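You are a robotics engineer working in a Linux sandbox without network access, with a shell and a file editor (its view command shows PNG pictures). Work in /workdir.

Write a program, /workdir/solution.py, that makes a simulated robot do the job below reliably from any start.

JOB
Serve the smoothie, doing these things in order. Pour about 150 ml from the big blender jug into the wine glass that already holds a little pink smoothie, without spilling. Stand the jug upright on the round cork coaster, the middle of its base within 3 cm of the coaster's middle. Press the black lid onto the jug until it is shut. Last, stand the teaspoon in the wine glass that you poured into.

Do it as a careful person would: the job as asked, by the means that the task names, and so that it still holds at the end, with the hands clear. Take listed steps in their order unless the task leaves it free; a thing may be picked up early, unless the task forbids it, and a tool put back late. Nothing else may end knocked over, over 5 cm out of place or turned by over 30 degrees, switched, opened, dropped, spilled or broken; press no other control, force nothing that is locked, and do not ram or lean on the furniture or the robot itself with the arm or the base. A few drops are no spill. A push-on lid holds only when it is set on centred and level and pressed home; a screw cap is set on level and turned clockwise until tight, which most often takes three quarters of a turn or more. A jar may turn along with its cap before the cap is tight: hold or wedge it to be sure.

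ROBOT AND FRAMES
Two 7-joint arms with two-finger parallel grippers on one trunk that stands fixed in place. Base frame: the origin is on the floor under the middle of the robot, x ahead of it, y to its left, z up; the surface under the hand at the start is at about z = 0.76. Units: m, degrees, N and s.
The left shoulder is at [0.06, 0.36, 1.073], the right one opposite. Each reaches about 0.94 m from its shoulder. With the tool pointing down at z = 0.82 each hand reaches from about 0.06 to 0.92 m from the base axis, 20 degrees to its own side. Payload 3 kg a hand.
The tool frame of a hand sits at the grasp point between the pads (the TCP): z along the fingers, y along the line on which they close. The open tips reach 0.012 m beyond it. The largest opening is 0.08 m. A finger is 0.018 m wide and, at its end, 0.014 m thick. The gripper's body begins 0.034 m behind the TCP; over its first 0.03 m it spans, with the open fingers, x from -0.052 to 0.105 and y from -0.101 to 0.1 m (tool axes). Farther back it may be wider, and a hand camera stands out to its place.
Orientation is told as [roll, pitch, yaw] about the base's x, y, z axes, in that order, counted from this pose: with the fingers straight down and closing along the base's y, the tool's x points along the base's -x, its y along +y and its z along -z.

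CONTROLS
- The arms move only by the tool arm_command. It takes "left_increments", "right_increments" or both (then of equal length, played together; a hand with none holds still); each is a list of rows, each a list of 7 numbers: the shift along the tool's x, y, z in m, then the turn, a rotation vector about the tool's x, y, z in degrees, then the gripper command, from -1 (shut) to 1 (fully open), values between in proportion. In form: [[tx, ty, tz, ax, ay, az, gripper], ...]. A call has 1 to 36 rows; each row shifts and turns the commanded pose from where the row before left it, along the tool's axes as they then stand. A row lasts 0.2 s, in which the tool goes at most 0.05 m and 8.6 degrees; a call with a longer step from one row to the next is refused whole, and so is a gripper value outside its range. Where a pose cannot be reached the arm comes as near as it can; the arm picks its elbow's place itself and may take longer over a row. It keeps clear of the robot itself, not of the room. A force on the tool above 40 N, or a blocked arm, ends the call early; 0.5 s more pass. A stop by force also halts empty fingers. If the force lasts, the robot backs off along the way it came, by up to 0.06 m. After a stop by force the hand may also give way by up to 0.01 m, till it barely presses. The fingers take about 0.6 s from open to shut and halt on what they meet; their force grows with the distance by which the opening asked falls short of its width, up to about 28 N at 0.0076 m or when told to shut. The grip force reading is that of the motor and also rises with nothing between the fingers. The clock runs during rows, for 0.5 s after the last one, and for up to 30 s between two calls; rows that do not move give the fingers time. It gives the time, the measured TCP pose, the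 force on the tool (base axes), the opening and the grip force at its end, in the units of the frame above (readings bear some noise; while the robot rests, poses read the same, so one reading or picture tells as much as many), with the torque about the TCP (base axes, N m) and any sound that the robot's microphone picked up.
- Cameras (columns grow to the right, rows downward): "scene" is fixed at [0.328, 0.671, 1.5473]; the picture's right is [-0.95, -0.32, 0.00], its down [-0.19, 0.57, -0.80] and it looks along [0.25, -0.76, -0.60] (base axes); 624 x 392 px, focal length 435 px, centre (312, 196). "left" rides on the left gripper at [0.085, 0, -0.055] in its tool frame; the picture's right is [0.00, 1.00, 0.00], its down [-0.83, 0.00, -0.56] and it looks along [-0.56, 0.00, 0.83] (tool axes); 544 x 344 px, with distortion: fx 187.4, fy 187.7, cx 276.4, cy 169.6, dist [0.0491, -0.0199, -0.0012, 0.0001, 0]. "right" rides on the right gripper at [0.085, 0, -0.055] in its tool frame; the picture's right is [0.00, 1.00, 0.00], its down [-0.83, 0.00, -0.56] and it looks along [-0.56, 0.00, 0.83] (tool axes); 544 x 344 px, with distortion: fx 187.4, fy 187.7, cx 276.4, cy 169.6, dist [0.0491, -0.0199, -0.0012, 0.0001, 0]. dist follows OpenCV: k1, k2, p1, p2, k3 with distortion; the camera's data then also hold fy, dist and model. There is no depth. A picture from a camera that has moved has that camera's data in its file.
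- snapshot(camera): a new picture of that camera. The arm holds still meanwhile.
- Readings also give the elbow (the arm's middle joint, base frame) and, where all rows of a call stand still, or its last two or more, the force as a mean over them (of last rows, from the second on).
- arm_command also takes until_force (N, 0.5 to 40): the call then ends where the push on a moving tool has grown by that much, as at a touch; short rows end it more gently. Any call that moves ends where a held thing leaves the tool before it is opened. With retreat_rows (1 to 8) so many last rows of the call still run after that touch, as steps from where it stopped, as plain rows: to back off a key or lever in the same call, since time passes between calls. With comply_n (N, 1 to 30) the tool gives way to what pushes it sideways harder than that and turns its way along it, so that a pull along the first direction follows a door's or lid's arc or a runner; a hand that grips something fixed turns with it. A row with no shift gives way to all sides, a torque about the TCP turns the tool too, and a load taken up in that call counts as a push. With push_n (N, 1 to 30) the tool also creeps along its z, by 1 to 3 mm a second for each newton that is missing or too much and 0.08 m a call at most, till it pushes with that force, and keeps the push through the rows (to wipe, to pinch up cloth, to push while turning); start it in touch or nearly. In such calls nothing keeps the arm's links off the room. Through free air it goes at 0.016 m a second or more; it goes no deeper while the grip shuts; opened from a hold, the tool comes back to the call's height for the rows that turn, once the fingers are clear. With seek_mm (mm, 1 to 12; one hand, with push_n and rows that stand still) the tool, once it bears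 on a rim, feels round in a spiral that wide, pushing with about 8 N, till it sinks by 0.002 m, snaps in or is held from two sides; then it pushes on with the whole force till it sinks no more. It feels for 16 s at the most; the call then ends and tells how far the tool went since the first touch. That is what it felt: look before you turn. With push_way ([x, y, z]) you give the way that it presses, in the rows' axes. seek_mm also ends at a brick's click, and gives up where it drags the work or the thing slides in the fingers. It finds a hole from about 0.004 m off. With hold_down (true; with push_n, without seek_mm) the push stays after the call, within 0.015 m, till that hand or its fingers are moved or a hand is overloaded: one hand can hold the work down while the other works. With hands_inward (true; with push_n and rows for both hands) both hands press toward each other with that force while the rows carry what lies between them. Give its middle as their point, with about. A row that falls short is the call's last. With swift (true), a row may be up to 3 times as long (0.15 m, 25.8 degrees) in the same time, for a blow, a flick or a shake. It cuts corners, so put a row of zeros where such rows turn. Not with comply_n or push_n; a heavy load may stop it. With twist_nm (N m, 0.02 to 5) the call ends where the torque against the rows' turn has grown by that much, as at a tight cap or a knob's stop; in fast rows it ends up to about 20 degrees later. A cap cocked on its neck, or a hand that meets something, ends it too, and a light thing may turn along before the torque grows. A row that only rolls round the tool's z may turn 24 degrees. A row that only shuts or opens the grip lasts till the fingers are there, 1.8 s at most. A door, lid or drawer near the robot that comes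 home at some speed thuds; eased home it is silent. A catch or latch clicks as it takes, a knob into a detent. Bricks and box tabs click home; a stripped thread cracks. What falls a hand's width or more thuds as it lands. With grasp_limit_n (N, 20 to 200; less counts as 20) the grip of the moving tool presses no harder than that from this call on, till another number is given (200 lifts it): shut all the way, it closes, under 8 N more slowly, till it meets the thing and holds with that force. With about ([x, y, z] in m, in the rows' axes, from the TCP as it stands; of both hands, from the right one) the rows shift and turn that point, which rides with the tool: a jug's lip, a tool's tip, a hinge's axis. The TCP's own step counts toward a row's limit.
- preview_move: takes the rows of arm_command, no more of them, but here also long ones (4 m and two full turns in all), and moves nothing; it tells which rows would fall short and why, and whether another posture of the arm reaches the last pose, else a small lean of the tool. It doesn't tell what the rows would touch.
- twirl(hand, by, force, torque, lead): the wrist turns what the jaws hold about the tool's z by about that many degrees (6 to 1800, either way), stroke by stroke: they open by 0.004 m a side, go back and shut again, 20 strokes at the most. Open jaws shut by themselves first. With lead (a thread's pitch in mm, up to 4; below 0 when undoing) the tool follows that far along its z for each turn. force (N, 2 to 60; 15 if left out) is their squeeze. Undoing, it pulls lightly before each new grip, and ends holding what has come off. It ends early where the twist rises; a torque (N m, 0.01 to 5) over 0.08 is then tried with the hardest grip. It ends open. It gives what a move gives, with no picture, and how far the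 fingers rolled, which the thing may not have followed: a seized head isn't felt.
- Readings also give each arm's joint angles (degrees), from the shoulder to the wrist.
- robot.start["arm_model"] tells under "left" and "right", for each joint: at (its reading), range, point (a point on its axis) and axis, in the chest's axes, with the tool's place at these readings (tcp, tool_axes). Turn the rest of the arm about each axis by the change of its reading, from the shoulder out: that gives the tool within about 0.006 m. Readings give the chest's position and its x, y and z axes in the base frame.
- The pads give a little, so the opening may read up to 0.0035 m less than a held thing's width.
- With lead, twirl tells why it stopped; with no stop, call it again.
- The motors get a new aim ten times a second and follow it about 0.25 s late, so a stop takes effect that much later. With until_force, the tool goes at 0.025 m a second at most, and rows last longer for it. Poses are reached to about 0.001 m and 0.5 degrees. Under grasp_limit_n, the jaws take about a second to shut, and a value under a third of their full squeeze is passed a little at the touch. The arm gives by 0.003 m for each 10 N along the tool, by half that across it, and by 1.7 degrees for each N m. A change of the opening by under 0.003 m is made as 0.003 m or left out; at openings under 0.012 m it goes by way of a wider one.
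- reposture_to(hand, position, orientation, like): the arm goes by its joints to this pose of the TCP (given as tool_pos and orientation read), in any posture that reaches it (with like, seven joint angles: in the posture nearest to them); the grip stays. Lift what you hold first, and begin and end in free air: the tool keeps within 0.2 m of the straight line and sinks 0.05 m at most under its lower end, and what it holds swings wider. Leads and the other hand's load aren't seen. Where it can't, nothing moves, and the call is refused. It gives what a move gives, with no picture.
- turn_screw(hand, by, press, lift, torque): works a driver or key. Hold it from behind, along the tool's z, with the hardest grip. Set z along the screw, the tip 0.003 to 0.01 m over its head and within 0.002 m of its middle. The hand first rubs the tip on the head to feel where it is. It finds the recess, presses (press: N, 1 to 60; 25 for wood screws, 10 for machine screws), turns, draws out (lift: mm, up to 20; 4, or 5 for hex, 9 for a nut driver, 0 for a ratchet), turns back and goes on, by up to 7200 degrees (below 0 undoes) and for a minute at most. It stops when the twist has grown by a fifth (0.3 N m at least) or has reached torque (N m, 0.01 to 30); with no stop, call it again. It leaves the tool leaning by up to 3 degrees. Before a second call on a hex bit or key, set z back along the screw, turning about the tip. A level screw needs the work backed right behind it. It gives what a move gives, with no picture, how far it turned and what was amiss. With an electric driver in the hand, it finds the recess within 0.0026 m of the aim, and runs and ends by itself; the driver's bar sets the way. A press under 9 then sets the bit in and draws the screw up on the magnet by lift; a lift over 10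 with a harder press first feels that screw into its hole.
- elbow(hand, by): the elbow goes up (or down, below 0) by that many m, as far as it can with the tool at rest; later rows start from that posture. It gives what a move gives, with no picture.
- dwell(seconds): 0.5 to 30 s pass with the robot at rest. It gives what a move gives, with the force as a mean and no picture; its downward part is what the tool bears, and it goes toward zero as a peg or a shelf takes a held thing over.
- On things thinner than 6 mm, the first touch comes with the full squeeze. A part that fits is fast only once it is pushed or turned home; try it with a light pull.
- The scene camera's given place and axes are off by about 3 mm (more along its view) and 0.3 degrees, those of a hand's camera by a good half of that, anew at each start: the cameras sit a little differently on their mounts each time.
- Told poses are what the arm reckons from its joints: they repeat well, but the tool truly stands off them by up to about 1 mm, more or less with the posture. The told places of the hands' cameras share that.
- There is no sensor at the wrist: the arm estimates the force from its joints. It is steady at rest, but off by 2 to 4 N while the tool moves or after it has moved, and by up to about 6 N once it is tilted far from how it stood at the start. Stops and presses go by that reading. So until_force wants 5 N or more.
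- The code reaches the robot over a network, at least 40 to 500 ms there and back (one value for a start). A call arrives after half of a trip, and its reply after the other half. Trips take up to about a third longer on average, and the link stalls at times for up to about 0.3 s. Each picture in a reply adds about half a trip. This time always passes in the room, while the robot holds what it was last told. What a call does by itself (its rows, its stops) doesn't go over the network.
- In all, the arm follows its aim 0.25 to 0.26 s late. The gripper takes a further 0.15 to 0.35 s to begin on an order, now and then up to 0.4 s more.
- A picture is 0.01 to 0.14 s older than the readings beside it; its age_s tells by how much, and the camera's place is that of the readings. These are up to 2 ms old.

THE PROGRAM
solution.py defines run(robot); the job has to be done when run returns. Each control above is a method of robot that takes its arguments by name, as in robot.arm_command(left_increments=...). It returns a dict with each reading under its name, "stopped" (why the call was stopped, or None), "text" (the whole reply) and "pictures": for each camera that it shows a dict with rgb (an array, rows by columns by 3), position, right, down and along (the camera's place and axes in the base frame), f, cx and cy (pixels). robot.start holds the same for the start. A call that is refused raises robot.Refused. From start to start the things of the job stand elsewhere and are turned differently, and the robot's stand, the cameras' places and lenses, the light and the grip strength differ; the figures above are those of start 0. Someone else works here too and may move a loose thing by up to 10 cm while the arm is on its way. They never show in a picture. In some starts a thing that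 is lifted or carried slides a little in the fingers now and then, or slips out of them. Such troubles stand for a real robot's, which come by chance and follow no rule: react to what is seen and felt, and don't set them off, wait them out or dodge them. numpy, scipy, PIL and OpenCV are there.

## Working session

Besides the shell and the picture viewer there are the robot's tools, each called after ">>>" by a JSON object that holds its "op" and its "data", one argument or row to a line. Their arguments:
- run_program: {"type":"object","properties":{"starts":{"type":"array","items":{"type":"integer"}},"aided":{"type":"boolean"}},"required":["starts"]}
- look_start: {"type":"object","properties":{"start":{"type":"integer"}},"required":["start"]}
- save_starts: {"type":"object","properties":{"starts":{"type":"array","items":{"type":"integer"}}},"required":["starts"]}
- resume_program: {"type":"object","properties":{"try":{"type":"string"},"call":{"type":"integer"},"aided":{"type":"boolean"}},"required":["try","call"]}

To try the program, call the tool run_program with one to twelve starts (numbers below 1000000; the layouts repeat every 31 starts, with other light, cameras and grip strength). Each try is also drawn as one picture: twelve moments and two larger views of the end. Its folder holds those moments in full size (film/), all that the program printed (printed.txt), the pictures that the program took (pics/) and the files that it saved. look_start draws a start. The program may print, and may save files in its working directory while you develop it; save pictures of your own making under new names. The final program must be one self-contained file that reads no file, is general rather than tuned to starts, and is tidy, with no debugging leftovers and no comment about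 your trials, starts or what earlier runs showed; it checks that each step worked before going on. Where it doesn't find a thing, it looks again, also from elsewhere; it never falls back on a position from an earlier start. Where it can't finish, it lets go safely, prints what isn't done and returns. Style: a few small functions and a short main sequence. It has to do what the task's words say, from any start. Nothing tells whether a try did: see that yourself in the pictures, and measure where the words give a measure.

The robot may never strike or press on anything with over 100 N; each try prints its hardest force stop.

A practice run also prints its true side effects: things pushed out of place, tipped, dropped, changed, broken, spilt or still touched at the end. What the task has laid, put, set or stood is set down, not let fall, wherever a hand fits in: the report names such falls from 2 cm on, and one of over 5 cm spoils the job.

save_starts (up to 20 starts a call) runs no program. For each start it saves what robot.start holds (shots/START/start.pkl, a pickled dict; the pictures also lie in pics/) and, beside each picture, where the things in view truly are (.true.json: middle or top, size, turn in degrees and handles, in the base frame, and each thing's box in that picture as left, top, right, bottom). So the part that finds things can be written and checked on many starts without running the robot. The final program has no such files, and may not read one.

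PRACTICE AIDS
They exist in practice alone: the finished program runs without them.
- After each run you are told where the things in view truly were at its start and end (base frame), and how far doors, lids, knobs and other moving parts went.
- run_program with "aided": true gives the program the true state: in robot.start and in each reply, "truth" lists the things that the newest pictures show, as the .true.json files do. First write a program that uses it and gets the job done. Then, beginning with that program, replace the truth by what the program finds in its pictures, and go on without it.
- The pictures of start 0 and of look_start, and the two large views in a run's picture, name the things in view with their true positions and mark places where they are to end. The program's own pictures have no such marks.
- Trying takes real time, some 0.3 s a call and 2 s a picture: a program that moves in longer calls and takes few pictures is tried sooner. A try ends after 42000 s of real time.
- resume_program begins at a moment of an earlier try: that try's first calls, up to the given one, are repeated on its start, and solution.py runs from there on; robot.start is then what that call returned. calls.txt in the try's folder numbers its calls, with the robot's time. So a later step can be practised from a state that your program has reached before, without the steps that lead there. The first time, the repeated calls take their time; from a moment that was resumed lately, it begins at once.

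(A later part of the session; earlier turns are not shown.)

```bash
cd /workdir && cat src/20_arm.py src/30_round.py
```

```text
# ---------------------------------------------------------------- arms

CLEAR = 1.18  # a height of the tool from which all on the table is out of its way


class Arm:
    def __init__(self, robot, side):
        self.robot, self.side = robot, side
        self.sign = 1 if side == "right" else -1  # the arms are mirror images
        self.opening = 0.08
        self.hold = self.source = None
        self.overviews = []
        self.note(robot.start)
        self.shift = camera_shift(robot.start["pictures"][side], self.pose, self.width)

    def note(self, reply):
        turned = Rotation.from_euler("xyz", reply[self.side + "_orientation"], degrees=True)
        self.pose = Pose(reply[self.side + "_tool_pos"], turned.as_matrix() @ turn(180 * Y))
        self.width = reply[self.side + "_gripper_width"]
        self.force = np.array(reply[self.side + "_contact_force"])
        return reply

    def command(self, rows, **options):
        grip = self.opening / 0.04 - 1
        rows = [[float(v) for v in (*row, grip)] for row in rows]
        for first in range(0, len(rows), 36):
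            reply = self.note(self.robot.arm_command(**{self.side + "_increments": rows[first:first + 36]}, **options))
            if reply["stopped"]:
                break
        return reply

    def rows(self, way, pace):
        """Rows through these poses; at pace 1 a row covers up to 0.04 m and 8 degrees."""
        rows = []
        for here, there in zip([self.pose] + way, way):
            distance, angle = here.gap(there)
            count = int(max(distance / 0.04, angle / 8) / pace) + 1
            turning = Rotation.from_matrix(here.axes.T @ there.axes).as_rotvec(degrees=True) / count
            rows += [[*(there.at - here.at) @ here.axes @ turn(k * turning) / count, *turning] for k in range(count)]
        return rows

    def go(self, *way, pace=1.0):
        """Move through these poses, and make sure that the last one is reached."""
        for leg in (way, way[-1:], way[-1:]):
            distance, angle = self.pose.gap(way[-1])
            if len(leg) == 1 and distance < 0.002 and angle < 0.8:
                return
            if stopped := self.command(self.rows(list(leg), pace))["stopped"]:
                raise Failed(f"the {self.side} hand was {stopped}")
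        distance, angle = self.pose.gap(way[-1])
        if distance > 0.015 or angle > 5:
            raise Failed(f"the {self.side} hand can't reach where it should")

    def feel(self, goal, force):
        """Move gently toward a pose; tells whether a touch ended the move."""
        return bool(self.command(self.rows([goal], 0.125), until_force=force)["stopped"])

    def rise(self, z=CLEAR):
        if self.pose.at[2] < z - 0.01:
            self.go(Pose(at_height(self.pose.at, z), self.pose.axes))

    def come(self, goal, z=CLEAR):
        """Go to a pose: straight if it is near, else up, over by the joints, and down."""
        distance, angle = self.pose.gap(goal)
        if distance > 0.11 or angle > 45:
            self.rise(z)
            over = at_height(goal.at, max(z, goal.at[2]))
            if goal.at[2] < z:
                over -= max(0.0, self.reach(over) - 0.7 + 0.55 * (z - CLEAR)) * toward(self.bearing(over))
            angles = Rotation.from_matrix(goal.axes @ turn(180 * Y)).as_euler("xyz", degrees=True)
            try:
                self.note(self.robot.reposture_to(hand=self.side, position=over.tolist(),
                                                  orientation=angles.tolist(), like=self.posture(goal)))
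            except self.robot.Refused:
                self.go(Pose(over, goal.axes))
        self.go(goal)

    def posture(self, goal):
        """Rough joint angles for a pose, with the elbow up and the wrist not flipped."""
        if goal.axes[2, 2] > -0.05 and goal.axes[2, 0] > 0:
            return [43 + self.sign * self.bearing(goal.at), 20, -17, 120, -90, 76, 10]
        roll = self.sign * (self.bearing(goal.at) - goal.heading)
        return [self.sign * self.bearing(goal.at), 0, 0, 100, 0, 90, wrapped(roll, -45)]

    def can_head(self, heading, place):
        """The heading nearest to this one that the wrist can take over a place."""
        middle = self.bearing(place) + 45 * self.sign
        return np.clip(wrapped(heading, middle), middle - 155, middle + 155)

    def park(self, watch=None):
        """Get out of the other arm's way, with the camera turned to a place if one is given."""
        spot = np.array([0.4, -0.48 * self.sign, 1.22])
        self.come(down(spot, 20 * self.sign) if watch is None else down(spot, heading_of(watch - spot), 12))

    def jaws(self, opening):
        self.opening = opening
        self.command([np.zeros(6)])

    def take(self, thing):
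        """Note how a thing sits in the fingers, and where it came from."""
        self.hold, self.source = self.pose.inverse() @ thing, thing

    def carry(self, *way, pace=1.0):
        """Move the held thing through these poses."""
        self.go(*[thing @ self.hold.inverse() for thing in way], pace=pace)

    def let_go(self, opening):
        self.jaws(opening)
        self.hold = None

    def look(self):
        picture = self.robot.snapshot(camera=self.side)["pictures"][self.side]
        view = View(picture, self.pose.axes @ self.shift)
        view.hide_gripper(self.pose, self.width)
        if self.pose.at[2] > CLEAR and self.hold is None:
            self.overviews.append(view)
        return view

    def bearing(self, place):
        return heading_of(place - SHOULDER[self.side])

    def reach(self, place):
        return apart(place, SHOULDER[self.side])

    def watching(self, place, bearing, distance, z, tip):
        """A pose for looking at a place from this bearing, drawn in to where the arm gets."""
        spot = place + distance * toward(bearing)
        spot -= max(0.0, self.reach(spot) - 0.76 - tip / 800) * toward(self.bearing(spot))
        return down(at_height(spot, z), heading_of(place - spot), tip)


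# ---------------------------------------------------------------- finding the round things

# Inner radius of the wine glass by height over the table, from the bottom of its bowl to its mouth.
BOWL_HEIGHTS = np.array([94, 100, 108, 116, 125, 135, 145, 155, 165, 180, 200]) / 1000
BOWL_RADII = np.array([0, 19, 27.5, 32.3, 35.3, 36.9, 37.3, 37, 36.3, 34.7, 32.3]) / 1000
A_LITTLE = 0.116  # the level in the glass before pouring


def rings(radii, heights):
    """Points on circles round the z axis."""
    points = np.asarray(radii)[..., None, None] * ROUND + np.asarray(heights)[..., None, None] * UP
    return points.reshape(*points.shape[:-3], -1, 3)


def fit_round(views, body, match, edge):
    """Where on the table a round body fits best, and how well: first by its colours, then by its edge."""
    def score(judge, share):
        return lambda at: sum(np.nan_to_num(judge(*view.across_outline(at[:, None] + body, share))).mean(-1)
                              for view in views) / len(views)
    rough = TABLE_GRID[score(match, 0.25)(TABLE_GRID).argmax()]
    at = search(score(edge, 0.07), rough, [0.01, 0.01, 0], count=100)[0]
    return at, score(match, 0.15)(at[None])[0]


def smoothie_body(level):
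    heights = BOWL_HEIGHTS[0] + (np.asarray(level)[..., None] - BOWL_HEIGHTS[0]) * np.linspace(0, 1, 6) ** 2
    return rings(np.interp(heights, BOWL_HEIGHTS, BOWL_RADII), heights)


def pink_edge(inside, outside):
    return np.tanh((inside - outside)[..., PINK] / 0.2)


def find_glass(views, level=A_LITTLE):
    def match(inside, outside):
        return likeness(inside, 0.18, -0.035, 0.08) * (outside[..., PINK] < 0.08)
    at, fit = fit_round(views, smoothie_body(level), match, pink_edge)
    FIT[0] = fit
    return standing(at, 0) if fit > 0.3 else None


def find_coaster(views):
    def edge(inside, outside):
        return np.tanh((inside - outside)[..., BLUE] / 0.04)

    def match(inside, outside):
        return likeness(inside, 0.0, -0.15, 0.08) * edge(inside, outside)
    at, fit = fit_round(views, rings([0.05], [0.005]), match, edge)
    FIT[0] = fit
    return standing(at + 0.006 * UP, 0) if fit > 0.3 else None


def find_lid(views):
    def edge(inside, outside):
        return np.tanh((outside - inside)[..., LIGHT] / 0.7)

    def match(inside, outside):
        return likeness(inside, 0.0, 0.0, 0.1) * edge(inside, outside)
    at, fit = fit_round(views, rings([0.0735, 0.0735], [0.016, 0.022]), match, edge)
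    FIT[0] = fit
    return standing(at, 0) if fit > 0.3 else None


FIT=[0]


def measure_glass(view, glass, level):
    """The glass's exact place and the level in it, seen from the side."""
    def score(trials):
        body = smoothie_body(trials[:, 3]) + trials[:, None, :3]
        return np.nan_to_num(pink_edge(*view.across_outline(body, 0.06))).mean(-1)
    best, fit = search(score, [*glass.at, level], [0.008, 0.008, 0, 0.03], rounds=9)
    return standing(best[:3], 0), best[3], fit


def millilitres(level):
    heights = np.linspace(BOWL_HEIGHTS[0], level, 200)
    return 1e6 * np.pi * np.mean(np.interp(heights, BOWL_HEIGHTS, BOWL_RADII) ** 2) * (level - heights[0])
```

```bash
cd /workdir && cat src/40_steps.py
```

```text
# ---------------------------------------------------------------- looking around

# x, y, z and heading for the left hand, and mirrored for the right: all out of the other arm's way
LOOKOUTS = [(0.34, 0.38, 1.32, -10), (0.62, 0.42, 1.25, -70), (0.3, 0.5, 1.2, -40), (0.5, 0.55, 1.3, -50)]


def locate(arm, finder, name):
    """Find a thing with this hand's camera: from where it is, else from other places."""
    thing = finder([arm.look()])
    for x, y, z, heading in LOOKOUTS:
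        if thing is None:
            arm.come(down([x, -arm.sign * y, z], -arm.sign * heading))
            thing = finder([arm.look()])
    if thing is None:
        raise Failed(f"the {name} was not found")
    return thing


def close_in(arm, finder, name, approach, thing=None):
    """Approach a thing and look again, till it is still where it was last seen."""
    thing = thing or locate(arm, finder, name)
    for _ in range(5):
        approach(thing)
        there, before, thing = arm.pose, thing, locate(arm, finder, name)
        if apart(before.at, thing.at) < 0.015 and apart(there.at, arm.pose.at) < 0.01:
            return thing
    raise Failed(f"the {name} was never seen twice in one place")


def survey(left, right):
    """Look down on the middle of the table, to learn where there is room."""
    right.look()
    right.park()
    for spot in ([0.48, 0.14, 1.3], [0.67, 0.1, 1.21]):
        left.come(down(spot, -10))
        left.look()


# ---------------------------------------------------------------- handling the jug

def side_grip(roll, skew):
    return Pose([-0.119, 0.003, 0.145], turn(-skew * UP) @ turn(-roll * Y) @ np.c_[UP, X, Y])


# Grips on the handle, in the jug's frame. The jug is too heavy to stay upright in a plain PINCH, which
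# holds it only when tipped, near its balance; rolled fingers JAM the handle and carry it upright.
TOP_GRIP, PINCH, JAM = down([-0.1, 0, 0.2]), side_grip(5, 19), side_grip(40, 16)
LIP, TOE = np.array([0.069, 0, 0.225]), np.array([0.047, 0, 0])
BALANCE = 55  # the tilt at which the pinched jug leaves the table
CARRY = 0.995  # height of the jug's foot on its way
# Points that the jug needs free to stand and to tip over its toe.
SWEEP = np.r_[0.035 * ROUND[::6], [[x, y, z] for x in np.linspace(0.12, 0.24, 5)
                                   for y in np.linspace(-0.06, 0.06, 5) for z in (0.55 * x + 0.01, 0.18)]]


def handy(left, place, share=0.0):
    """A heading for the spout that suits the left arm at this place; shares of -1 and 1 are its limits."""
    reach = left.reach(place)
    middle = left.bearing(place) + np.interp(reach, [0.4, 0.6, 0.8], [25, -8, -35])
    return middle + share * np.interp(reach, [0.63, 0.8], [25, 8])


def leaning(stand, tilt):
    """The jug's pose when it is tipped over its toe from a standing pose."""
    axes = stand.axes @ turn(tilt * Y)
    return Pose(stand.at + (stand.axes - axes) @ TOE, axes)


def tipping_place(left, right, known, glass):
    """Where the jug has room to tip: if it may be, at the first of the places known to be free."""
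    places = np.r_[known, np.mgrid[0.42:0.68:0.02, -0.16:0.2:0.02, TABLE:TABLE:1j].reshape(3, -1).T]
    places, shares = np.repeat(places, 9, 0), np.tile(np.linspace(-1, 1, 9), len(places))
    stands = Pose(places, turn(handy(left, places, shares)[:, None] * UP))
    points = stands.place(SWEEP)
    room = np.max([view.room(points) for view in left.overviews + right.overviews], 0)
    room[apart(points, known[0]) < 0.045] = 1
    room = np.min([room, apart(points, glass.at) - 0.05, points[..., 1] + 0.26], (0, 2))
    away = apart(places, known[0])
    best = np.argmax(np.minimum(room, 0.025) - 0.003 * shares ** 2 - 0.007 * (away > 0) - 0.005 * away)
    print("PLACE", places[best], shares[best], room[best], room[:9].max())
    return Pose(stands.at[best], stands.axes[best])


def over_handle(right, jug):
    grip = jug @ TOP_GRIP
    return down(grip.at + 0.1 * UP, right.can_head(jug.heading, grip.at))


def inspect_jug(left, right, floor, jug=None):
    """The standing jug's pose, seen from close above."""
    left.park()
    return close_in(right, lambda views: find_jug(views, floor), "jug",
                    lambda jug: right.come(over_handle(right, jug)), jug)


def turn_jug(left, right, jug):
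    """Turn the jug where it stands, by the top of its handle, till the left hand can take it."""
    for _ in range(4):
        wanted = handy(left, jug.at)
        if handy(left, jug.at, -1.2) < jug.heading < handy(left, jug.at, 1.2):
            return jug
        hover = over_handle(right, jug)
        wanted = right.can_head(wanted, (standing(jug.at, wanted) @ TOP_GRIP).at)
        right.jaws(0.066)
        right.go(hover, hover + -0.06 * UP)
        if not right.feel(hover + -0.1 * UP, 8):
            right.jaws(0)
            if right.width > 0.012:
                headings = np.linspace(right.can_head(jug.heading, hover.at), wanted, 36)
                right.go(*[standing(jug.at, heading) @ TOP_GRIP for heading in headings])
                jug = standing(jug.at, wanted)
        right.jaws(0.066)
        right.go(right.pose + 0.1 * UP)
        jug = inspect_jug(left, right, jug.at[2], jug)
    raise Failed("the jug could not be turned")


def let_go_of_jug(left):
    left.let_go(0.06)
    left.go(left.pose.backed(0.07), pace=0.5)


def grasp_jug(left, right, jug, grip):
    """Shut the left hand on the handle of the standing jug."""
    for _ in range(4):
        jug = turn_jug(left, right, jug)
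        right.park(jug.at)
        left.jaws(0.06)
        left.come((jug @ grip).backed(0.07))
        seen = find_jug([left.look(), right.look()], jug.at[2], jug)
        if seen is not None and apart(seen.at, jug.at) < 0.02:
            left.go((seen @ grip).backed(0.05))
            if not left.feel(seen @ grip, 10):
                left.jaws(0)
                if left.width > 0.015:
                    return left.take(seen)
            let_go_of_jug(left)
        jug = inspect_jug(left, right, jug.at[2])
    raise Failed("the jug's handle could not be grasped")


def see_held_jug(left, right):
    """Measure how the jug now hangs in the left hand."""
    left.hold = follow_jug([left.look(), right.look()], left)
    return left.pose @ left.hold


def carry_over(left, stand, tilt):
    """Raise the jug, and take it to high above a standing pose."""
    held = left.pose @ left.hold
    above = leaning(Pose(at_height(stand.at, CARRY), stand.axes), tilt)
    left.carry(Pose(at_height(held.at, max(held.at[2], above.at[2])), held.axes), above, pace=0.6)


def set_down(left, right, stand, tilt):
    """Lower the jug till its toe touches, right it, and let go."""
    right.park(stand.at)
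    for height in (0.08, 0.015):
        see_held_jug(left, right)
        left.carry(leaning(stand + height * UP, tilt), pace=0.5)
    if not left.feel(left.pose + -0.04 * UP, 7):
        raise Failed("the jug did not touch down")
    if tilt:
        gap = (left.pose @ left.hold).place(TOE[None])[0, 2] - stand.at[2]
        left.carry(*[leaning(stand + s * gap * UP, s * tilt) for s in np.linspace(1, 0, 13)[1:]], pace=0.5)
    let_go_of_jug(left)


def pick_up_upright(left, right, jug):
    grasp_jug(left, right, jug, JAM)
    left.go(left.pose + 0.03 * UP, pace=0.15)
    see_held_jug(left, right)
    left.carry(Pose(at_height(left.source.at, CARRY), left.source.axes), pace=0.5)
    see_held_jug(left, right)


def pick_up_tipped(left, right):
    """Move the jug to where it has room, tip it over its toe till it hangs in balance, and lift it."""
    jug = inspect_jug(left, right, TABLE)
    for _ in range(3):
        pick_up_upright(left, right, jug)
        stand = tipping_place(left, right, [left.source.at], locate(right, find_glass, "glass"))
        carry_over(left, stand, 0)
        set_down(left, right, stand, 0)
        grasp_jug(left, right, stand, PINCH)
        jug = left.source
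        if apart(jug.at, stand.at) < 0.02:
            left.carry(*[leaning(jug, tilt) for tilt in np.linspace(0, BALANCE, 13)[1:]], pace=0.5)
            return carry_over(left, jug, BALANCE)
        let_go_of_jug(left)
    raise Failed("the jug did not stay where it was put")


def stand_jug(left, right, level):
    """Land the jug on the coaster, or else where it has room, and carry it there upright."""
    right.park(left.source.at)
    carry_over(left, left.source, BALANCE)
    glass = locate(right, lambda views: find_glass(views, level), "glass")
    for tilt in (BALANCE, 0, 0, 0):
        def place(coaster):
            if tilt:
                return tipping_place(left, right, [coaster.at, left.source.at], glass)
            return standing(coaster.at, handy(left, coaster.at))

        coaster = close_in(right, find_coaster, "coaster", lambda coaster: carry_over(left, place(coaster), tilt))
        stand = place(coaster)
        carry_over(left, stand, tilt)
        set_down(left, right, stand, tilt)
        jug = inspect_jug(left, right, stand.at[2], stand)
        print("JUG OFF COASTER", jug.at - coaster.at)
        if apart(jug.at, coaster.at) < 0.018:
            return jug
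        pick_up_upright(left, right, jug)
    raise Failed("the jug would not stand on the coaster")


# ---------------------------------------------------------------- pouring

SERVING = 150  # ml


def spouting(glass, heading, tilt):
    """The jug's pose with its lip just over the glass."""
    axes = standing(glass.at, heading, tilt).axes
    lip = glass.at - 0.012 * toward(heading) + (0.222 + 0.001 * max(0.0, 70 - tilt)) * UP
    return Pose(lip - axes @ LIP, axes)


def pouring_heading(left, glass):
    return left.bearing(glass.at) + np.interp(left.reach(glass.at), [0.87, 0.96], [-14, -28])


def tip_on(left, glass, heading, by):
    """Tip the jug about its lip, and draw the lip toward its place over the glass."""
    held = left.pose @ left.hold
    miss = (spouting(glass, heading, held.tilt).place(LIP[None]) - held.place(LIP[None]))[0]
    row = [*np.clip(0.6 * miss, -0.01, 0.01) @ left.pose.axes, *by * left.hold.axes[:, 1]]
    if stopped := left.command([row], about=left.hold.place(LIP[None])[0].tolist())["stopped"]:
        raise Failed(f"the pouring hand was {stopped}")


def pour_up_to(left, right, glass, heading, level, wanted):
    """Tip by small steps while little flows, till the glass will hold the wanted millilitres."""
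    first, flow = millilitres(level), 0.0
    for _ in range(60):
        held = left.pose @ left.hold
        if millilitres(level) + 0.7 * flow > wanted - 4 or held.tilt > 95:
            break
        tip_on(left, glass, heading, 0.0 if flow > 11 else 0.8 if millilitres(level) > first + 8 else 1.2)
        views = [left.look(), right.look()]
        before, (glass, level, fit) = level, measure_glass(views[1], glass, level)
        if fit < 0.15:
            level = before
            break
        flow = millilitres(level) - millilitres(before)
        print("POUR tilt %.1f got %.0f flow %.0f fit %.2f" % (held.tilt, millilitres(level) - first, flow, fit),
              held.place(LIP[None])[0] - glass.at, left.robot.last["time"], left.robot.last["left_moment"])
        if millilitres(level) < wanted - 35:
            left.hold = follow_jug(views, left)
    held = left.pose @ left.hold
    left.carry(*[spouting(glass, heading, t) for t in (held.tilt - 8, 60)], pace=0.7)
    left.carry(spouting(glass, heading, 60) + 0.01 * UP)
    return measure_glass(right.look(), glass, level)[1]


def pour(left, right):
    """Pour the serving; tells the new level in the glass."""
    def approach(glass):
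        heading = pouring_heading(left, glass)
        right.park(glass.at)
        left.carry(spouting(glass, heading, 58) + 0.11 * UP, pace=0.6)
        right.come(right.watching(glass.at, heading - 62, 0.21, 1.09, 50))

    level, wanted = A_LITTLE, None
    for _ in range(3):
        glass = close_in(right, lambda views: find_glass(views, level), "glass", approach)
        heading = pouring_heading(left, glass)
        for height in (0.04, 0.0):
            see_held_jug(left, right)
            left.carry(spouting(glass, heading, 60) + height * UP, pace=0.5)
        glass, level, _ = measure_glass(right.look(), glass, level)
        wanted = wanted or millilitres(level) + SERVING
        level = pour_up_to(left, right, glass, heading, level, wanted)
        print("POURED", millilitres(level) - wanted + SERVING)
        if millilitres(level) > wanted - 22:
            return level
    raise Failed("too little came out of the jug")


# ---------------------------------------------------------------- the lid

KNOB = 0.035  # height of the grip on the knob over the lid's foot
SEAT = 0.254  # height of that grip over the jug's foot when the lid rests on the rim


def take_lid(left):
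    left.jaws(0.08)
    lid = close_in(left, find_lid, "lid", lambda lid: left.come(down(lid.at + 0.13 * UP)))
    left.go(down(lid.at + 0.13 * UP), down(lid.at + 0.07 * UP))
    if not left.feel(down(lid.at + KNOB * UP), 8):
        left.jaws(0)
    left.take(lid)
    left.rise(1.1)


def shut_jug(left, right, jug):
    right.come(right.watching(jug.at, -100, 0.24, 1.1, 35))
    take_lid(left)
    left.look()
    left.go(down(at_height(jug.at, 1.1)), down(jug.at + (SEAT + 0.04) * UP))
    jug = find_jug([right.look(), left.look()], jug.at[2], jug)
    left.go(down(jug.at + (SEAT + 0.015) * UP))
    right.look()
    left.feel(down(jug.at + (SEAT - 0.02) * UP), 6)
    print("touch", left.pose.at - jug.at)
    for _ in range(3):
        reply = left.command([np.zeros(6)] * 10, push_n=30)
        print("pressed", left.pose.at - jug.at, left.force, reply.get("heard"))
        if reply.get("heard"):
            break
    left.let_go(0.08)
    left.rise(1.1)
    left.look(), right.look()
    left.park()


# ---------------------------------------------------------------- the spoon

HANDOVER = down([0.52, 0, 1.15], 80, 50)
SPOON_END = np.array([-0.063, 0, 0.011])  # where the left hand takes over, in the right hand's frame
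SPOON_REACH = 0.128  # from there to the tip of the bowl


def stand_spoon(left, right, level):
    def hover(spoon):
        return down(spoon.at + 0.1 * UP, right.can_head(spoon.heading, spoon.at))

    glass = locate(left, lambda views: find_glass(views, level), "glass")
    right.park()
    spoon = close_in(right, find_spoon, "spoon", lambda spoon: right.come(hover(spoon)))
    right.jaws(0.036)
    grip = Pose(spoon.at - 0.005 * spoon.axes[:, 0] + 0.0135 * UP, hover(spoon).axes)
    right.go(grip + 0.03 * UP, grip, pace=0.4)
    right.jaws(0)
    right.come(HANDOVER)
    right.look()
    lean = 10
    tip = np.interp(left.reach(glass.at), [0.8, 0.96], [10, 55])
    end = down(HANDOVER.place(SPOON_END[None])[0], 80, 50 - 90 - tip + lean)
    left.jaws(0.04)
    left.come(end.backed(0.06))
    left.look()
    left.go(end, pace=0.4)
    left.jaws(0)
    right.jaws(0.048)
    right.go(right.pose.backed(0.08))
    right.jaws(0.08)
    left.look(), right.look()
    heading = left.bearing(glass.at)
    left.go(left.pose + [0, 0.15, 0.06])
    right.come(right.watching(glass.at, -95, 0.21, 1.09, 45))
    right.look()
    along = down(glass.at, heading, lean).axes[:, 2]

    def dipped(height):
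        return down(glass.at + height * UP - SPOON_REACH * along, heading + 180, -tip)
    left.come(dipped(0.3) + -0.03 * toward(heading), 1.25)
    left.go(dipped(0.22), pace=0.5)
    left.look(), right.look()
    left.go(dipped(0.12), pace=0.3)
    left.feel(dipped(0.085), 5)
    print("spoon tip height", (left.pose.at + SPOON_REACH * along - glass.at))
    left.let_go(0.048)
    left.go(left.pose.backed(0.08), pace=0.5)
    left.look(), right.look()
    left.park()
    right.park()


def run(robot):
    left, right = Arm(robot, "left"), Arm(robot, "right")
    survey(left, right)
    pick_up_tipped(left, right)
    level = pour(left, right)
    jug = stand_jug(left, right, level)
    shut_jug(left, right, jug)
    stand_spoon(left, right, level)
```

```bash
cd /workdir && cat dev/log.py dev/aid.py dev/aid_all.py dev/x1.py dev/lab.py dev/show.sh mk.sh
```

```text
# ---- practice only: logging
import pickle, sys, traceback
np.set_printoptions(precision=4, suppress=True, linewidth=200)
LOG=[]; ARMS={}; NCALL=[0]
def _stack(): return '>'.join(f.name for f in traceback.extract_stack() if f.name not in('<module>','_stack','call','look','run','_run','<lambda>','<listcomp>') and 'solution' in f.filename)
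class Spy:
    def __init__(s,r): s.r=r; s.start=r.start; s.Refused=r.Refused; s.last=r.start
    def __getattr__(s,n):
        def call(**kw):
            NCALL[0]+=1
            try: r=getattr(s.r,n)(**kw)
            except s.r.Refused as e: print(NCALL[0],'REFUSED',n,e,kw if n!='arm_command' else ''); raise
            s.last={**s.last,**r}
            if n=='snapshot':
                p=r['pictures'][kw['camera']]; p['truth']=r.get('truth'); p['n']=NCALL[0]
                LOG.append(dict(n=NCALL[0],cam=kw['camera'],where=_stack(),r={k:v for k,v in s.last.items() if k not in('pictures','text','arm_model')},pic={k:v for k,v in p.items() if k!='rgb'},shift=ARMS[kw['camera']].shift if kw['camera'] in ARMS else None,hold=None if 'left' not in ARMS or ARMS['left'].hold is None else (ARMS['left'].hold.at,ARMS['left'].hold.axes)))
            elif n!='preview_move':
                h=kw.get('hand') or ('right' if 'right_increments' in kw else 'left')
                print('  %3d %5.1f'%(NCALL[0],r['time']),_stack(),h[0],len(kw.get(h+'_increments',[])),'p',r[h+'_tool_pos'],'q',[round(x) for x in r[h+'_joint angles']],'F',r[h+'_contact_force'],'w',r[h+'_gripper_width'],r[h+'_gripper_force'],r.get('stopped') and 'STOP '+r['stopped'][:70] or '',r.get('heard') and 'HEARD %s'%r['heard'] or '')
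            return r
        return call
_init=Arm.__init__
def _i(s,robot,side): _init(s,robot,side); ARMS[side]=s; print('shift',side,s.shift)
Arm.__init__=_i
_run=run
def run(robot):
    try: _run(Spy(robot))
    except Exception as e: print('FAILED',repr(e)); traceback.print_exc(file=sys.stdout)
    finally: pickle.dump(LOG,open('log.pkl','wb'))

# ---- practice only: truth in place of the finders
def _t(views,name,ok=lambda t:True):
    for v in views:
        for t in v.picture['truth'] or []:
            if t['name']==name and ok(t): return t
def jugfull(t):
    from scipy.optimize import least_squares
    c=np.array(t['centre']); d=np.array(t['handles'][0])-c
    M=lambda x: turn(x[0]*UP)@turn(x[1]*Y)@turn(x[2]*X)
    def res(x):
        R=M(x)
        return np.r_[(R@[-0.088,0,0.042]-d)/0.0005,((x[0]-t['yaw']+180)%360-180)/0.3*max(0.1,abs(np.cos(np.radians(x[1])))),(np.degrees(np.arccos(min(1,R[2,2])))-t['tilt'])/0.3,x[2]/20]
    R=M(least_squares(res,[t['yaw'],t['tilt']*0.9,0.5]).x)
    return Pose(c+R@[0.031,0,-0.1125],R)
def true_jug(views,*a):
    t=_t(views,'blender jug')
    return t and standing(np.array(t['centre'])+0.031*toward(t['yaw'])-0.1125*UP,t['yaw'])
def true_hold(views,left):
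    t=_t(views,'blender jug')
    if t is None: print('no jug truth'); return left.hold
    J=jugfull(t); h=left.pose.inverse()@J; g=h.inverse()
    print('        jug tilt %.1f heading %.1f'%(J.tilt,J.heading),'tcp',g.at,'z',g.axes[:,2].round(2),'y',g.axes[:,1].round(2),'w',left.width)
    return h
def true_glass(views,*a):
    t=_t(views,'wine glass',lambda t:not(t['yaw']==-90 and t['centre'][1]<-0.15))
    return t and standing(at_height(t['centre'],TABLE),0)
def true_coaster(views):
    t=_t(views,'coaster')
    return t and standing(at_height(t['centre'],TABLE+0.006),0)
def true_lid(views):
    t=_t(views,'blender lid')
    return t and standing(at_height(t['handles'][0],TABLE),0)
def true_spoon(views):
    t=_t(views,'teaspoon')
    return t and standing(at_height(t['centre'],TABLE),t['yaw']+180)
find_jug,follow_jug,find_glass,find_coaster,find_lid,find_spoon=true_jug,true_hold,true_glass,true_coaster,true_lid,true_spoon

def _arms(robot):
    global camera_shift
    camera_shift=lambda *a: np.zeros(3)
    robot.start={**robot.start,'pictures':{'left':None,'right':None}}
    l,r=Arm(robot,'left'),Arm(robot,'right'); l.opening=0 if l.width<0.045 else l.width; r.opening=0 if r.width<0.03 else r.width
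    return l,r
def _run(robot):
    l,r=_arms(robot)
    for k in range(4):
        true_hold([r.look(),l.look()],l); l.note(robot.dwell(seconds=3))
import sys,pickle,json,glob,os; sys.path.insert(0,'/workdir/dev')
import numpy as np, cv2
np.set_printoptions(precision=4, suppress=True, linewidth=200)
from cam import tile
from layouts import layout
def src(*names):
    return ''.join(open(f).read() for n in names for f in sorted(glob.glob(f'/workdir/src/{n}*.py')))
def start(s): return pickle.load(open(f'/workdir/shots/{s}/start.pkl','rb'))
def canvas(v,k=2): return cv2.resize(v.picture['rgb'][...,::-1],None,fx=k,fy=k,interpolation=cv2.INTER_CUBIC)
def dots(im,v,P,col=(0,255,0),k=2,r=1):
    for u in v.pixels(np.asarray(P,float).reshape(-1,3)):
        if np.all(np.abs(u)<3000): cv2.circle(im,tuple(int(round(a)) for a in (u+0.5)*k-0.5),r,col,-1)
    return im
def start_view(G,st,h):
    from scipy.spatial.transform import Rotation
    P=G['Pose'](st[h+'_tool_pos'],Rotation.from_euler('xyz',st[h+'_orientation'],degrees=True).as_matrix()@np.diag([-1.,1,-1])); w=st[h+'_gripper_width']
    v=G['View'](st['pictures'][h],P.axes@G['camera_shift'](st['pictures'][h],P,w)); v.hide_gripper(P,w); return v
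def load_run(name):
    d=f'/workdir/runs/{name}'; L=pickle.load(open(d+'/log.pkl','rb'))
    F=sorted(f for f in glob.glob(d+'/pics/*.png') if not os.path.basename(f).startswith('000'))
    F=F[len(F)-len(L):]
    for e,f in zip(L,F):
        assert e['cam'] in f,(f,e['cam']); e['file']=f; e['run']=name
    return L
def pose_of(G,r,h):
    from scipy.spatial.transform import Rotation
    return G['Pose'](r[h+'_tool_pos'],Rotation.from_euler('xyz',r[h+'_orientation'],degrees=True).as_matrix()@np.diag([-1.,1,-1]))
def view_of(G,e,hide=True):
    p=dict(e['pic']); p['rgb']=cv2.imread(e['file'])[...,::-1]; h=e['cam']
    if h=='scene': return G['View'](p)
    P=pose_of(G,e['r'],h); v=G['View'](p,P.axes@e['shift']); v.tool=P
    if hide: v.hide_gripper(P,e['r'][h+'_gripper_width'])
    return v
def grid(ims,cols,out='a'):
    h=max(i.shape[0] for i in ims); w=max(i.shape[1] for i in ims); M=np.zeros((-(-len(ims)//cols)*h,cols*w,3),np.uint8)
    for k,i in enumerate(ims): r,c=divmod(k,cols); M[r*h:r*h+i.shape[0],c*w:c*w+i.shape[1]]=i
    cv2.imwrite(f'/workdir/v/{out}.png',M)
def label(im,t):
    im=np.ascontiguousarray(im); cv2.putText(im,str(t),(3,14),0,0.5,(0,255,255),1); return im
#!/bin/bash
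# show.sh run [from] [to]: compact log
awk -v a=${2:-0} -v b=${3:-9999} '{ if ($0 ~ /^ +[0-9]+ +[0-9.]+ /) n=$1; if (n+0>=a && n+0<=b) print }' /workdir/runs/$1/printed.txt | sed -E 's/>go>command//; s/>command//; s/([a-z_]+>)+([a-z_]+>[a-z_]+) /\2 /; s/, / /g; s/STOP stopped in row/STOP/' | cut -c1-${W:-175}
#!/bin/bash
cd /workdir; cat src/*.py "$@" > solution.py; python3 -m py_compile solution.py
```

```bash
cd /workdir && ls runs && grep -h "POUR" runs/027_start8/printed.txt | cut -c1-150; echo; grep -h "POUR" runs/027_start21/printed.txt | cut -c1-150; for r in 019 020 021; do echo $r; grep -hi "POUR\b\|got\|ml" runs/${r}_*/printed.txt | grep -v ">" | cut -c1-150 | tail -30; done
```

```text
003_start0
004_start25
005_start25
006_start25
007_start25
008_start25
009_start25
010_start25
011_start25
012_start25
013_start25
014_start25
015_start25
016_start25
017_start25
018_start0
019_start0
020_start0
021_start0
022_start1
022_start10
022_start11
022_start12
022_start2
022_start3
022_start4
022_start5
022_start6
022_start7
022_start8
022_start9
023_start3
023_start8
024_start8
025_start8
026_start21
026_start8
027_start21
027_start8
POUR tilt 59.9 got -1 flow -1 fit 0.33 [-0.0096  0.0065  0.2316] 106.0 [0.23, 0.03, 0.24]
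POUR tilt 61.5 got -0 flow 1 fit 0.33 [-0.0095  0.0079  0.2309] 107.5 [0.26, -0.02, 0.05]
POUR tilt 62.2 got -1 flow -1 fit 0.33 [-0.0096  0.0059  0.232 ] 109.0 [0.2, -0.12, 0.27]
POUR tilt 63.8 got -2 flow -1 fit 0.33 [-0.0087  0.0073  0.2299] 110.5 [0.06, 0.01, 0.16]
POUR tilt 65.0 got -0 flow 2 fit 0.34 [-0.0073  0.0106  0.228 ] 112.1 [0.15, -0.17, 0.15]
POUR tilt 65.8 got -0 flow -0 fit 0.33 [-0.0113  0.0054  0.2288] 113.7 [0.16, -0.21, 0.13]
POUR tilt 67.2 got -1 flow -0 fit 0.33 [-0.0086  0.0079  0.2274] 115.2 [-0.05, -0.19, 0.17]
POUR tilt 68.1 got -1 flow 0 fit 0.33 [-0.0096  0.0062  0.2271] 116.7 [-0.02, -0.11, 0.17]
POUR tilt 69.3 got -1 flow -0 fit 0.33 [-0.0087  0.0074  0.2243] 118.2 [0.05, -0.15, 0.11]
POUR tilt 70.2 got -2 flow -1 fit 0.33 [-0.0098  0.0056  0.225 ] 119.7 [0.08, -0.29, 0.1]
POUR tilt 71.3 got -2 flow 0 fit 0.33 [-0.0084  0.0077  0.2223] 121.2 [0.0, -0.14, 0.21]
POUR tilt 72.0 got -0 flow 2 fit 0.32 [-0.0089  0.0064  0.2227] 122.9 [-0.03, -0.24, 0.25]
POUR tilt 73.2 got 0 flow 1 fit 0.33 [-0.0101  0.0053  0.2238] 124.5 [-0.07, -0.37, 0.15]
POUR tilt 73.8 got 58 flow 57 fit 0.39 [-0.0103  0.0041  0.2223] 126.0 [-0.13, -0.28, 0.27]
POUR tilt 74.8 got 98 flow 41 fit 0.42 [-0.0088  0.0069  0.224 ] 127.5 [-0.03, -0.25, 0.22]
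POUR tilt 75.0 got 117 flow 18 fit 0.41 [-0.0077  0.0088  0.2224] 129.1 [-0.14, -0.31, 0.16]
POUR tilt 75.0 got 131 flow 14 fit 0.43 [-0.0091  0.0078  0.2218] 130.7 [-0.12, -0.31, 0.15]
POUR tilt 75.0 got 123 flow -7 fit 0.40 [-0.0093  0.0069  0.2218] 132.2 [-0.03, -0.2, 0.22]
POUR tilt 75.0 got 123 flow -1 fit 0.40 [-0.0107  0.0069  0.2223] 133.8 [0.0, -0.44, 0.18]
POUR tilt 76.0 got 123 flow 0 fit 0.40 [-0.0095  0.0074  0.2224] 135.4 [-0.09, -0.25, 0.12]
POUR tilt 76.8 got 123 flow 0 fit 0.39 [-0.0102  0.0076  0.2216] 137.0 [-0.04, -0.32, 0.03]
POUR tilt 77.4 got 123 flow 0 fit 0.40 [-0.0088  0.0064  0.2226] 138.5 [-0.15, -0.37, 0.19]
POUR tilt 78.2 got 123 flow 0 fit 0.40 [-0.0085  0.0065  0.2229] 140.0 [-0.05, -0.44, 0.18]
POUR tilt 79.0 got 122 flow -0 fit 0.40 [-0.0096  0.0079  0.2218] 141.4 [-0.13, -0.44, 0.2]
POUR tilt 79.8 got 122 flow 0 fit 0.40 [-0.01    0.0069  0.2219] 143.1 [-0.12, -0.38, 0.12]
POUR tilt 80.5 got 123 flow 0 fit 0.40 [-0.01    0.0071  0.2219] 144.6 [-0.12, -0.5, 0.14]
POUR tilt 81.2 got 152 flow 29 fit 0.42 [-0.0088  0.008   0.222 ] 146.2 [0.05, -0.4, 0.2]
POURED 181.1876027093609

POUR tilt 59.9 got 1 flow 1 fit 0.26 [-0.0108  0.0017  0.2323] 111.9 [0.34, -0.02, -0.03]
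POUR tilt 60.9 got -0 flow -1 fit 0.25 [-0.0105  0.0026  0.2324] 113.4 [0.45, -0.2, -0.09]
POUR tilt 62.2 got -2 flow -2 fit 0.26 [-0.01    0.0047  0.2309] 115.0 [0.62, -0.3, 0.15]
POUR tilt 63.4 got -1 flow 1 fit 0.25 [-0.0107  0.0022  0.231 ] 116.5 [0.64, -0.22, 0.13]
POUR tilt 64.1 got 1 flow 2 fit 0.26 [-0.0114  0.0038  0.2301] 118.1 [0.58, -0.14, 0.13]
POUR tilt 65.9 got -2 flow -2 fit 0.25 [-0.0119  0.0031  0.2287] 119.6 [0.48, -0.31, 0.12]
POUR tilt 66.3 got -1 flow 1 fit 0.25 [-0.0112  0.0025  0.2277] 121.2 [0.38, -0.32, 0.18]
POUR tilt 67.8 got 1 flow 2 fit 0.25 [-0.0109  0.006   0.2259] 122.7 [0.51, -0.46, 0.07]
POUR tilt 68.9 got 13 flow 11 fit 0.29 [-0.0097  0.006   0.2253] 124.2 [0.51, -0.37, 0.03]
POUR tilt 70.0 got 39 flow 27 fit 0.32 [-0.0095  0.005   0.2244] 125.7 [0.54, -0.39, -0.02]
POUR tilt 70.0 got 53 flow 13 fit 0.33 [-0.0113  0.0045  0.2225] 127.2 [0.52, -0.29, 0.09]
POUR tilt 70.0 got 64 flow 11 fit 0.34 [-0.0113  0.0036  0.2225] 128.8 [0.46, -0.27, 0.07]
POUR tilt 70.0 got 56 flow -8 fit 0.30 [-0.013   0.0035  0.2224] 130.3 [0.45, -0.37, 0.02]
POUR tilt 70.0 got 59 flow 3 fit 0.31 [-0.0104  0.003   0.2235] 131.9 [0.37, -0.3, -0.05]
POUR tilt 71.2 got 59 flow 0 fit 0.31 [-0.0118  0.0039  0.2226] 133.4 [0.25, -0.43, 0.01]
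POUR tilt 72.1 got 59 flow -0 fit 0.31 [-0.0115  0.0028  0.2205] 134.9 [0.21, -0.42, 0.04]
POUR tilt 72.8 got 59 flow -0 fit 0.30 [-0.0112  0.0018  0.2217] 136.5 [0.2, -0.45, -0.07]
POUR tilt 73.1 got 55 flow -3 fit 0.31 [-0.0101  0.0056  0.2239] 138.0 [0.28, -0.48, -0.11]
POUR tilt 74.2 got 60 flow 4 fit 0.31 [-0.0115  0.0067  0.2224] 139.5 [0.19, -0.54, 0.02]
POUR tilt 73.3 got 56 flow -4 fit 0.30 [-0.0097 -0.0058  0.2257] 141.7 [0.28, -0.45, 0.19]
POUR tilt 74.2 got 55 flow -1 fit 0.31 [-0.0128 -0.0051  0.2234] 143.3 [0.28, -0.47, -0.04]
POUR tilt 74.8 got 120 flow 64 fit 0.35 [-0.0088  0.0045  0.2241] 145.9 [0.39, -0.4, 0.16]
POURED 153.666923377764
019
    pour(left, right, glass)
  File "solution.py", line 518, in pour
020
021
POUR start level 0.1183 [0.8439 0.0385 0.76  ] 0.4112175
POUR cmd 59.5 true 59.9  0 ml at 83.1, -1 ml at 83.1 lip [-0.0128  0.0122  0.2428] [ -2.6  -1.  -16.4]
POUR cmd 61.0 true 61.1  -0 ml at 85.3, -0 ml at 85.3 lip [-0.0111  0.0087  0.2299] [ -1.9   0.9 -15.2]
POUR cmd 62.5 true 62.0  0 ml at 87.3, 0 ml at 87.3 lip [-0.0068  0.008   0.2205] [ -2.1   1.3 -16.5]
POUR cmd 64.0 true 64.0  -1 ml at 89.2, 0 ml at 89.2 lip [-0.0111  0.0063  0.2204] [ -2.   -0.3 -16.2]
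POUR cmd 65.5 true 65.2  0 ml at 91.0, -1 ml at 91.0 lip [-0.0063  0.0097  0.2205] [ -3.9   0.9 -17.3]
POUR cmd 67.0 true 67.0  -1 ml at 93.0, -0 ml at 93.0 lip [-0.0098  0.0069  0.2199] [ -2.7   0.7 -17.7]
POUR cmd 68.5 true 68.8  -0 ml at 95.0, -0 ml at 95.0 lip [-0.0098  0.0084  0.2194] [ -4.    2.5 -15.7]
POUR cmd 70.0 true 69.3  0 ml at 96.7, -1 ml at 96.7 lip [-0.0071  0.0077  0.2213] [ -2.5   0.1 -16.1]
POUR cmd 71.5 true 71.1  4 ml at 98.6, 25 ml at 98.6 lip [-0.0088  0.0064  0.2209] [ -0.8   1.7 -15.9]
POUR cmd 72.5 true 73.1  49 ml at 100.3, 65 ml at 100.3 lip [-0.0109  0.0071  0.219 ] [ -3.9   1.6 -17.2]
POUR cmd 73.5 true 72.9  95 ml at 102.4, 103 ml at 102.4 lip [-0.0085  0.0064  0.2215] [ -2.5   1.6 -16.3]
POUR cmd 74.5 true 74.9  118 ml at 104.3, 129 ml at 104.3 lip [-0.0077  0.0106  0.2187] [ -2.9   0.4 -15. ]
POUR cmd 75.5 true 75.2  143 ml at 106.0, 151 ml at 106.0 lip [-0.0098  0.0067  0.2211] [ -3.5   1.6 -15.8]
POUR end 163 ml
```

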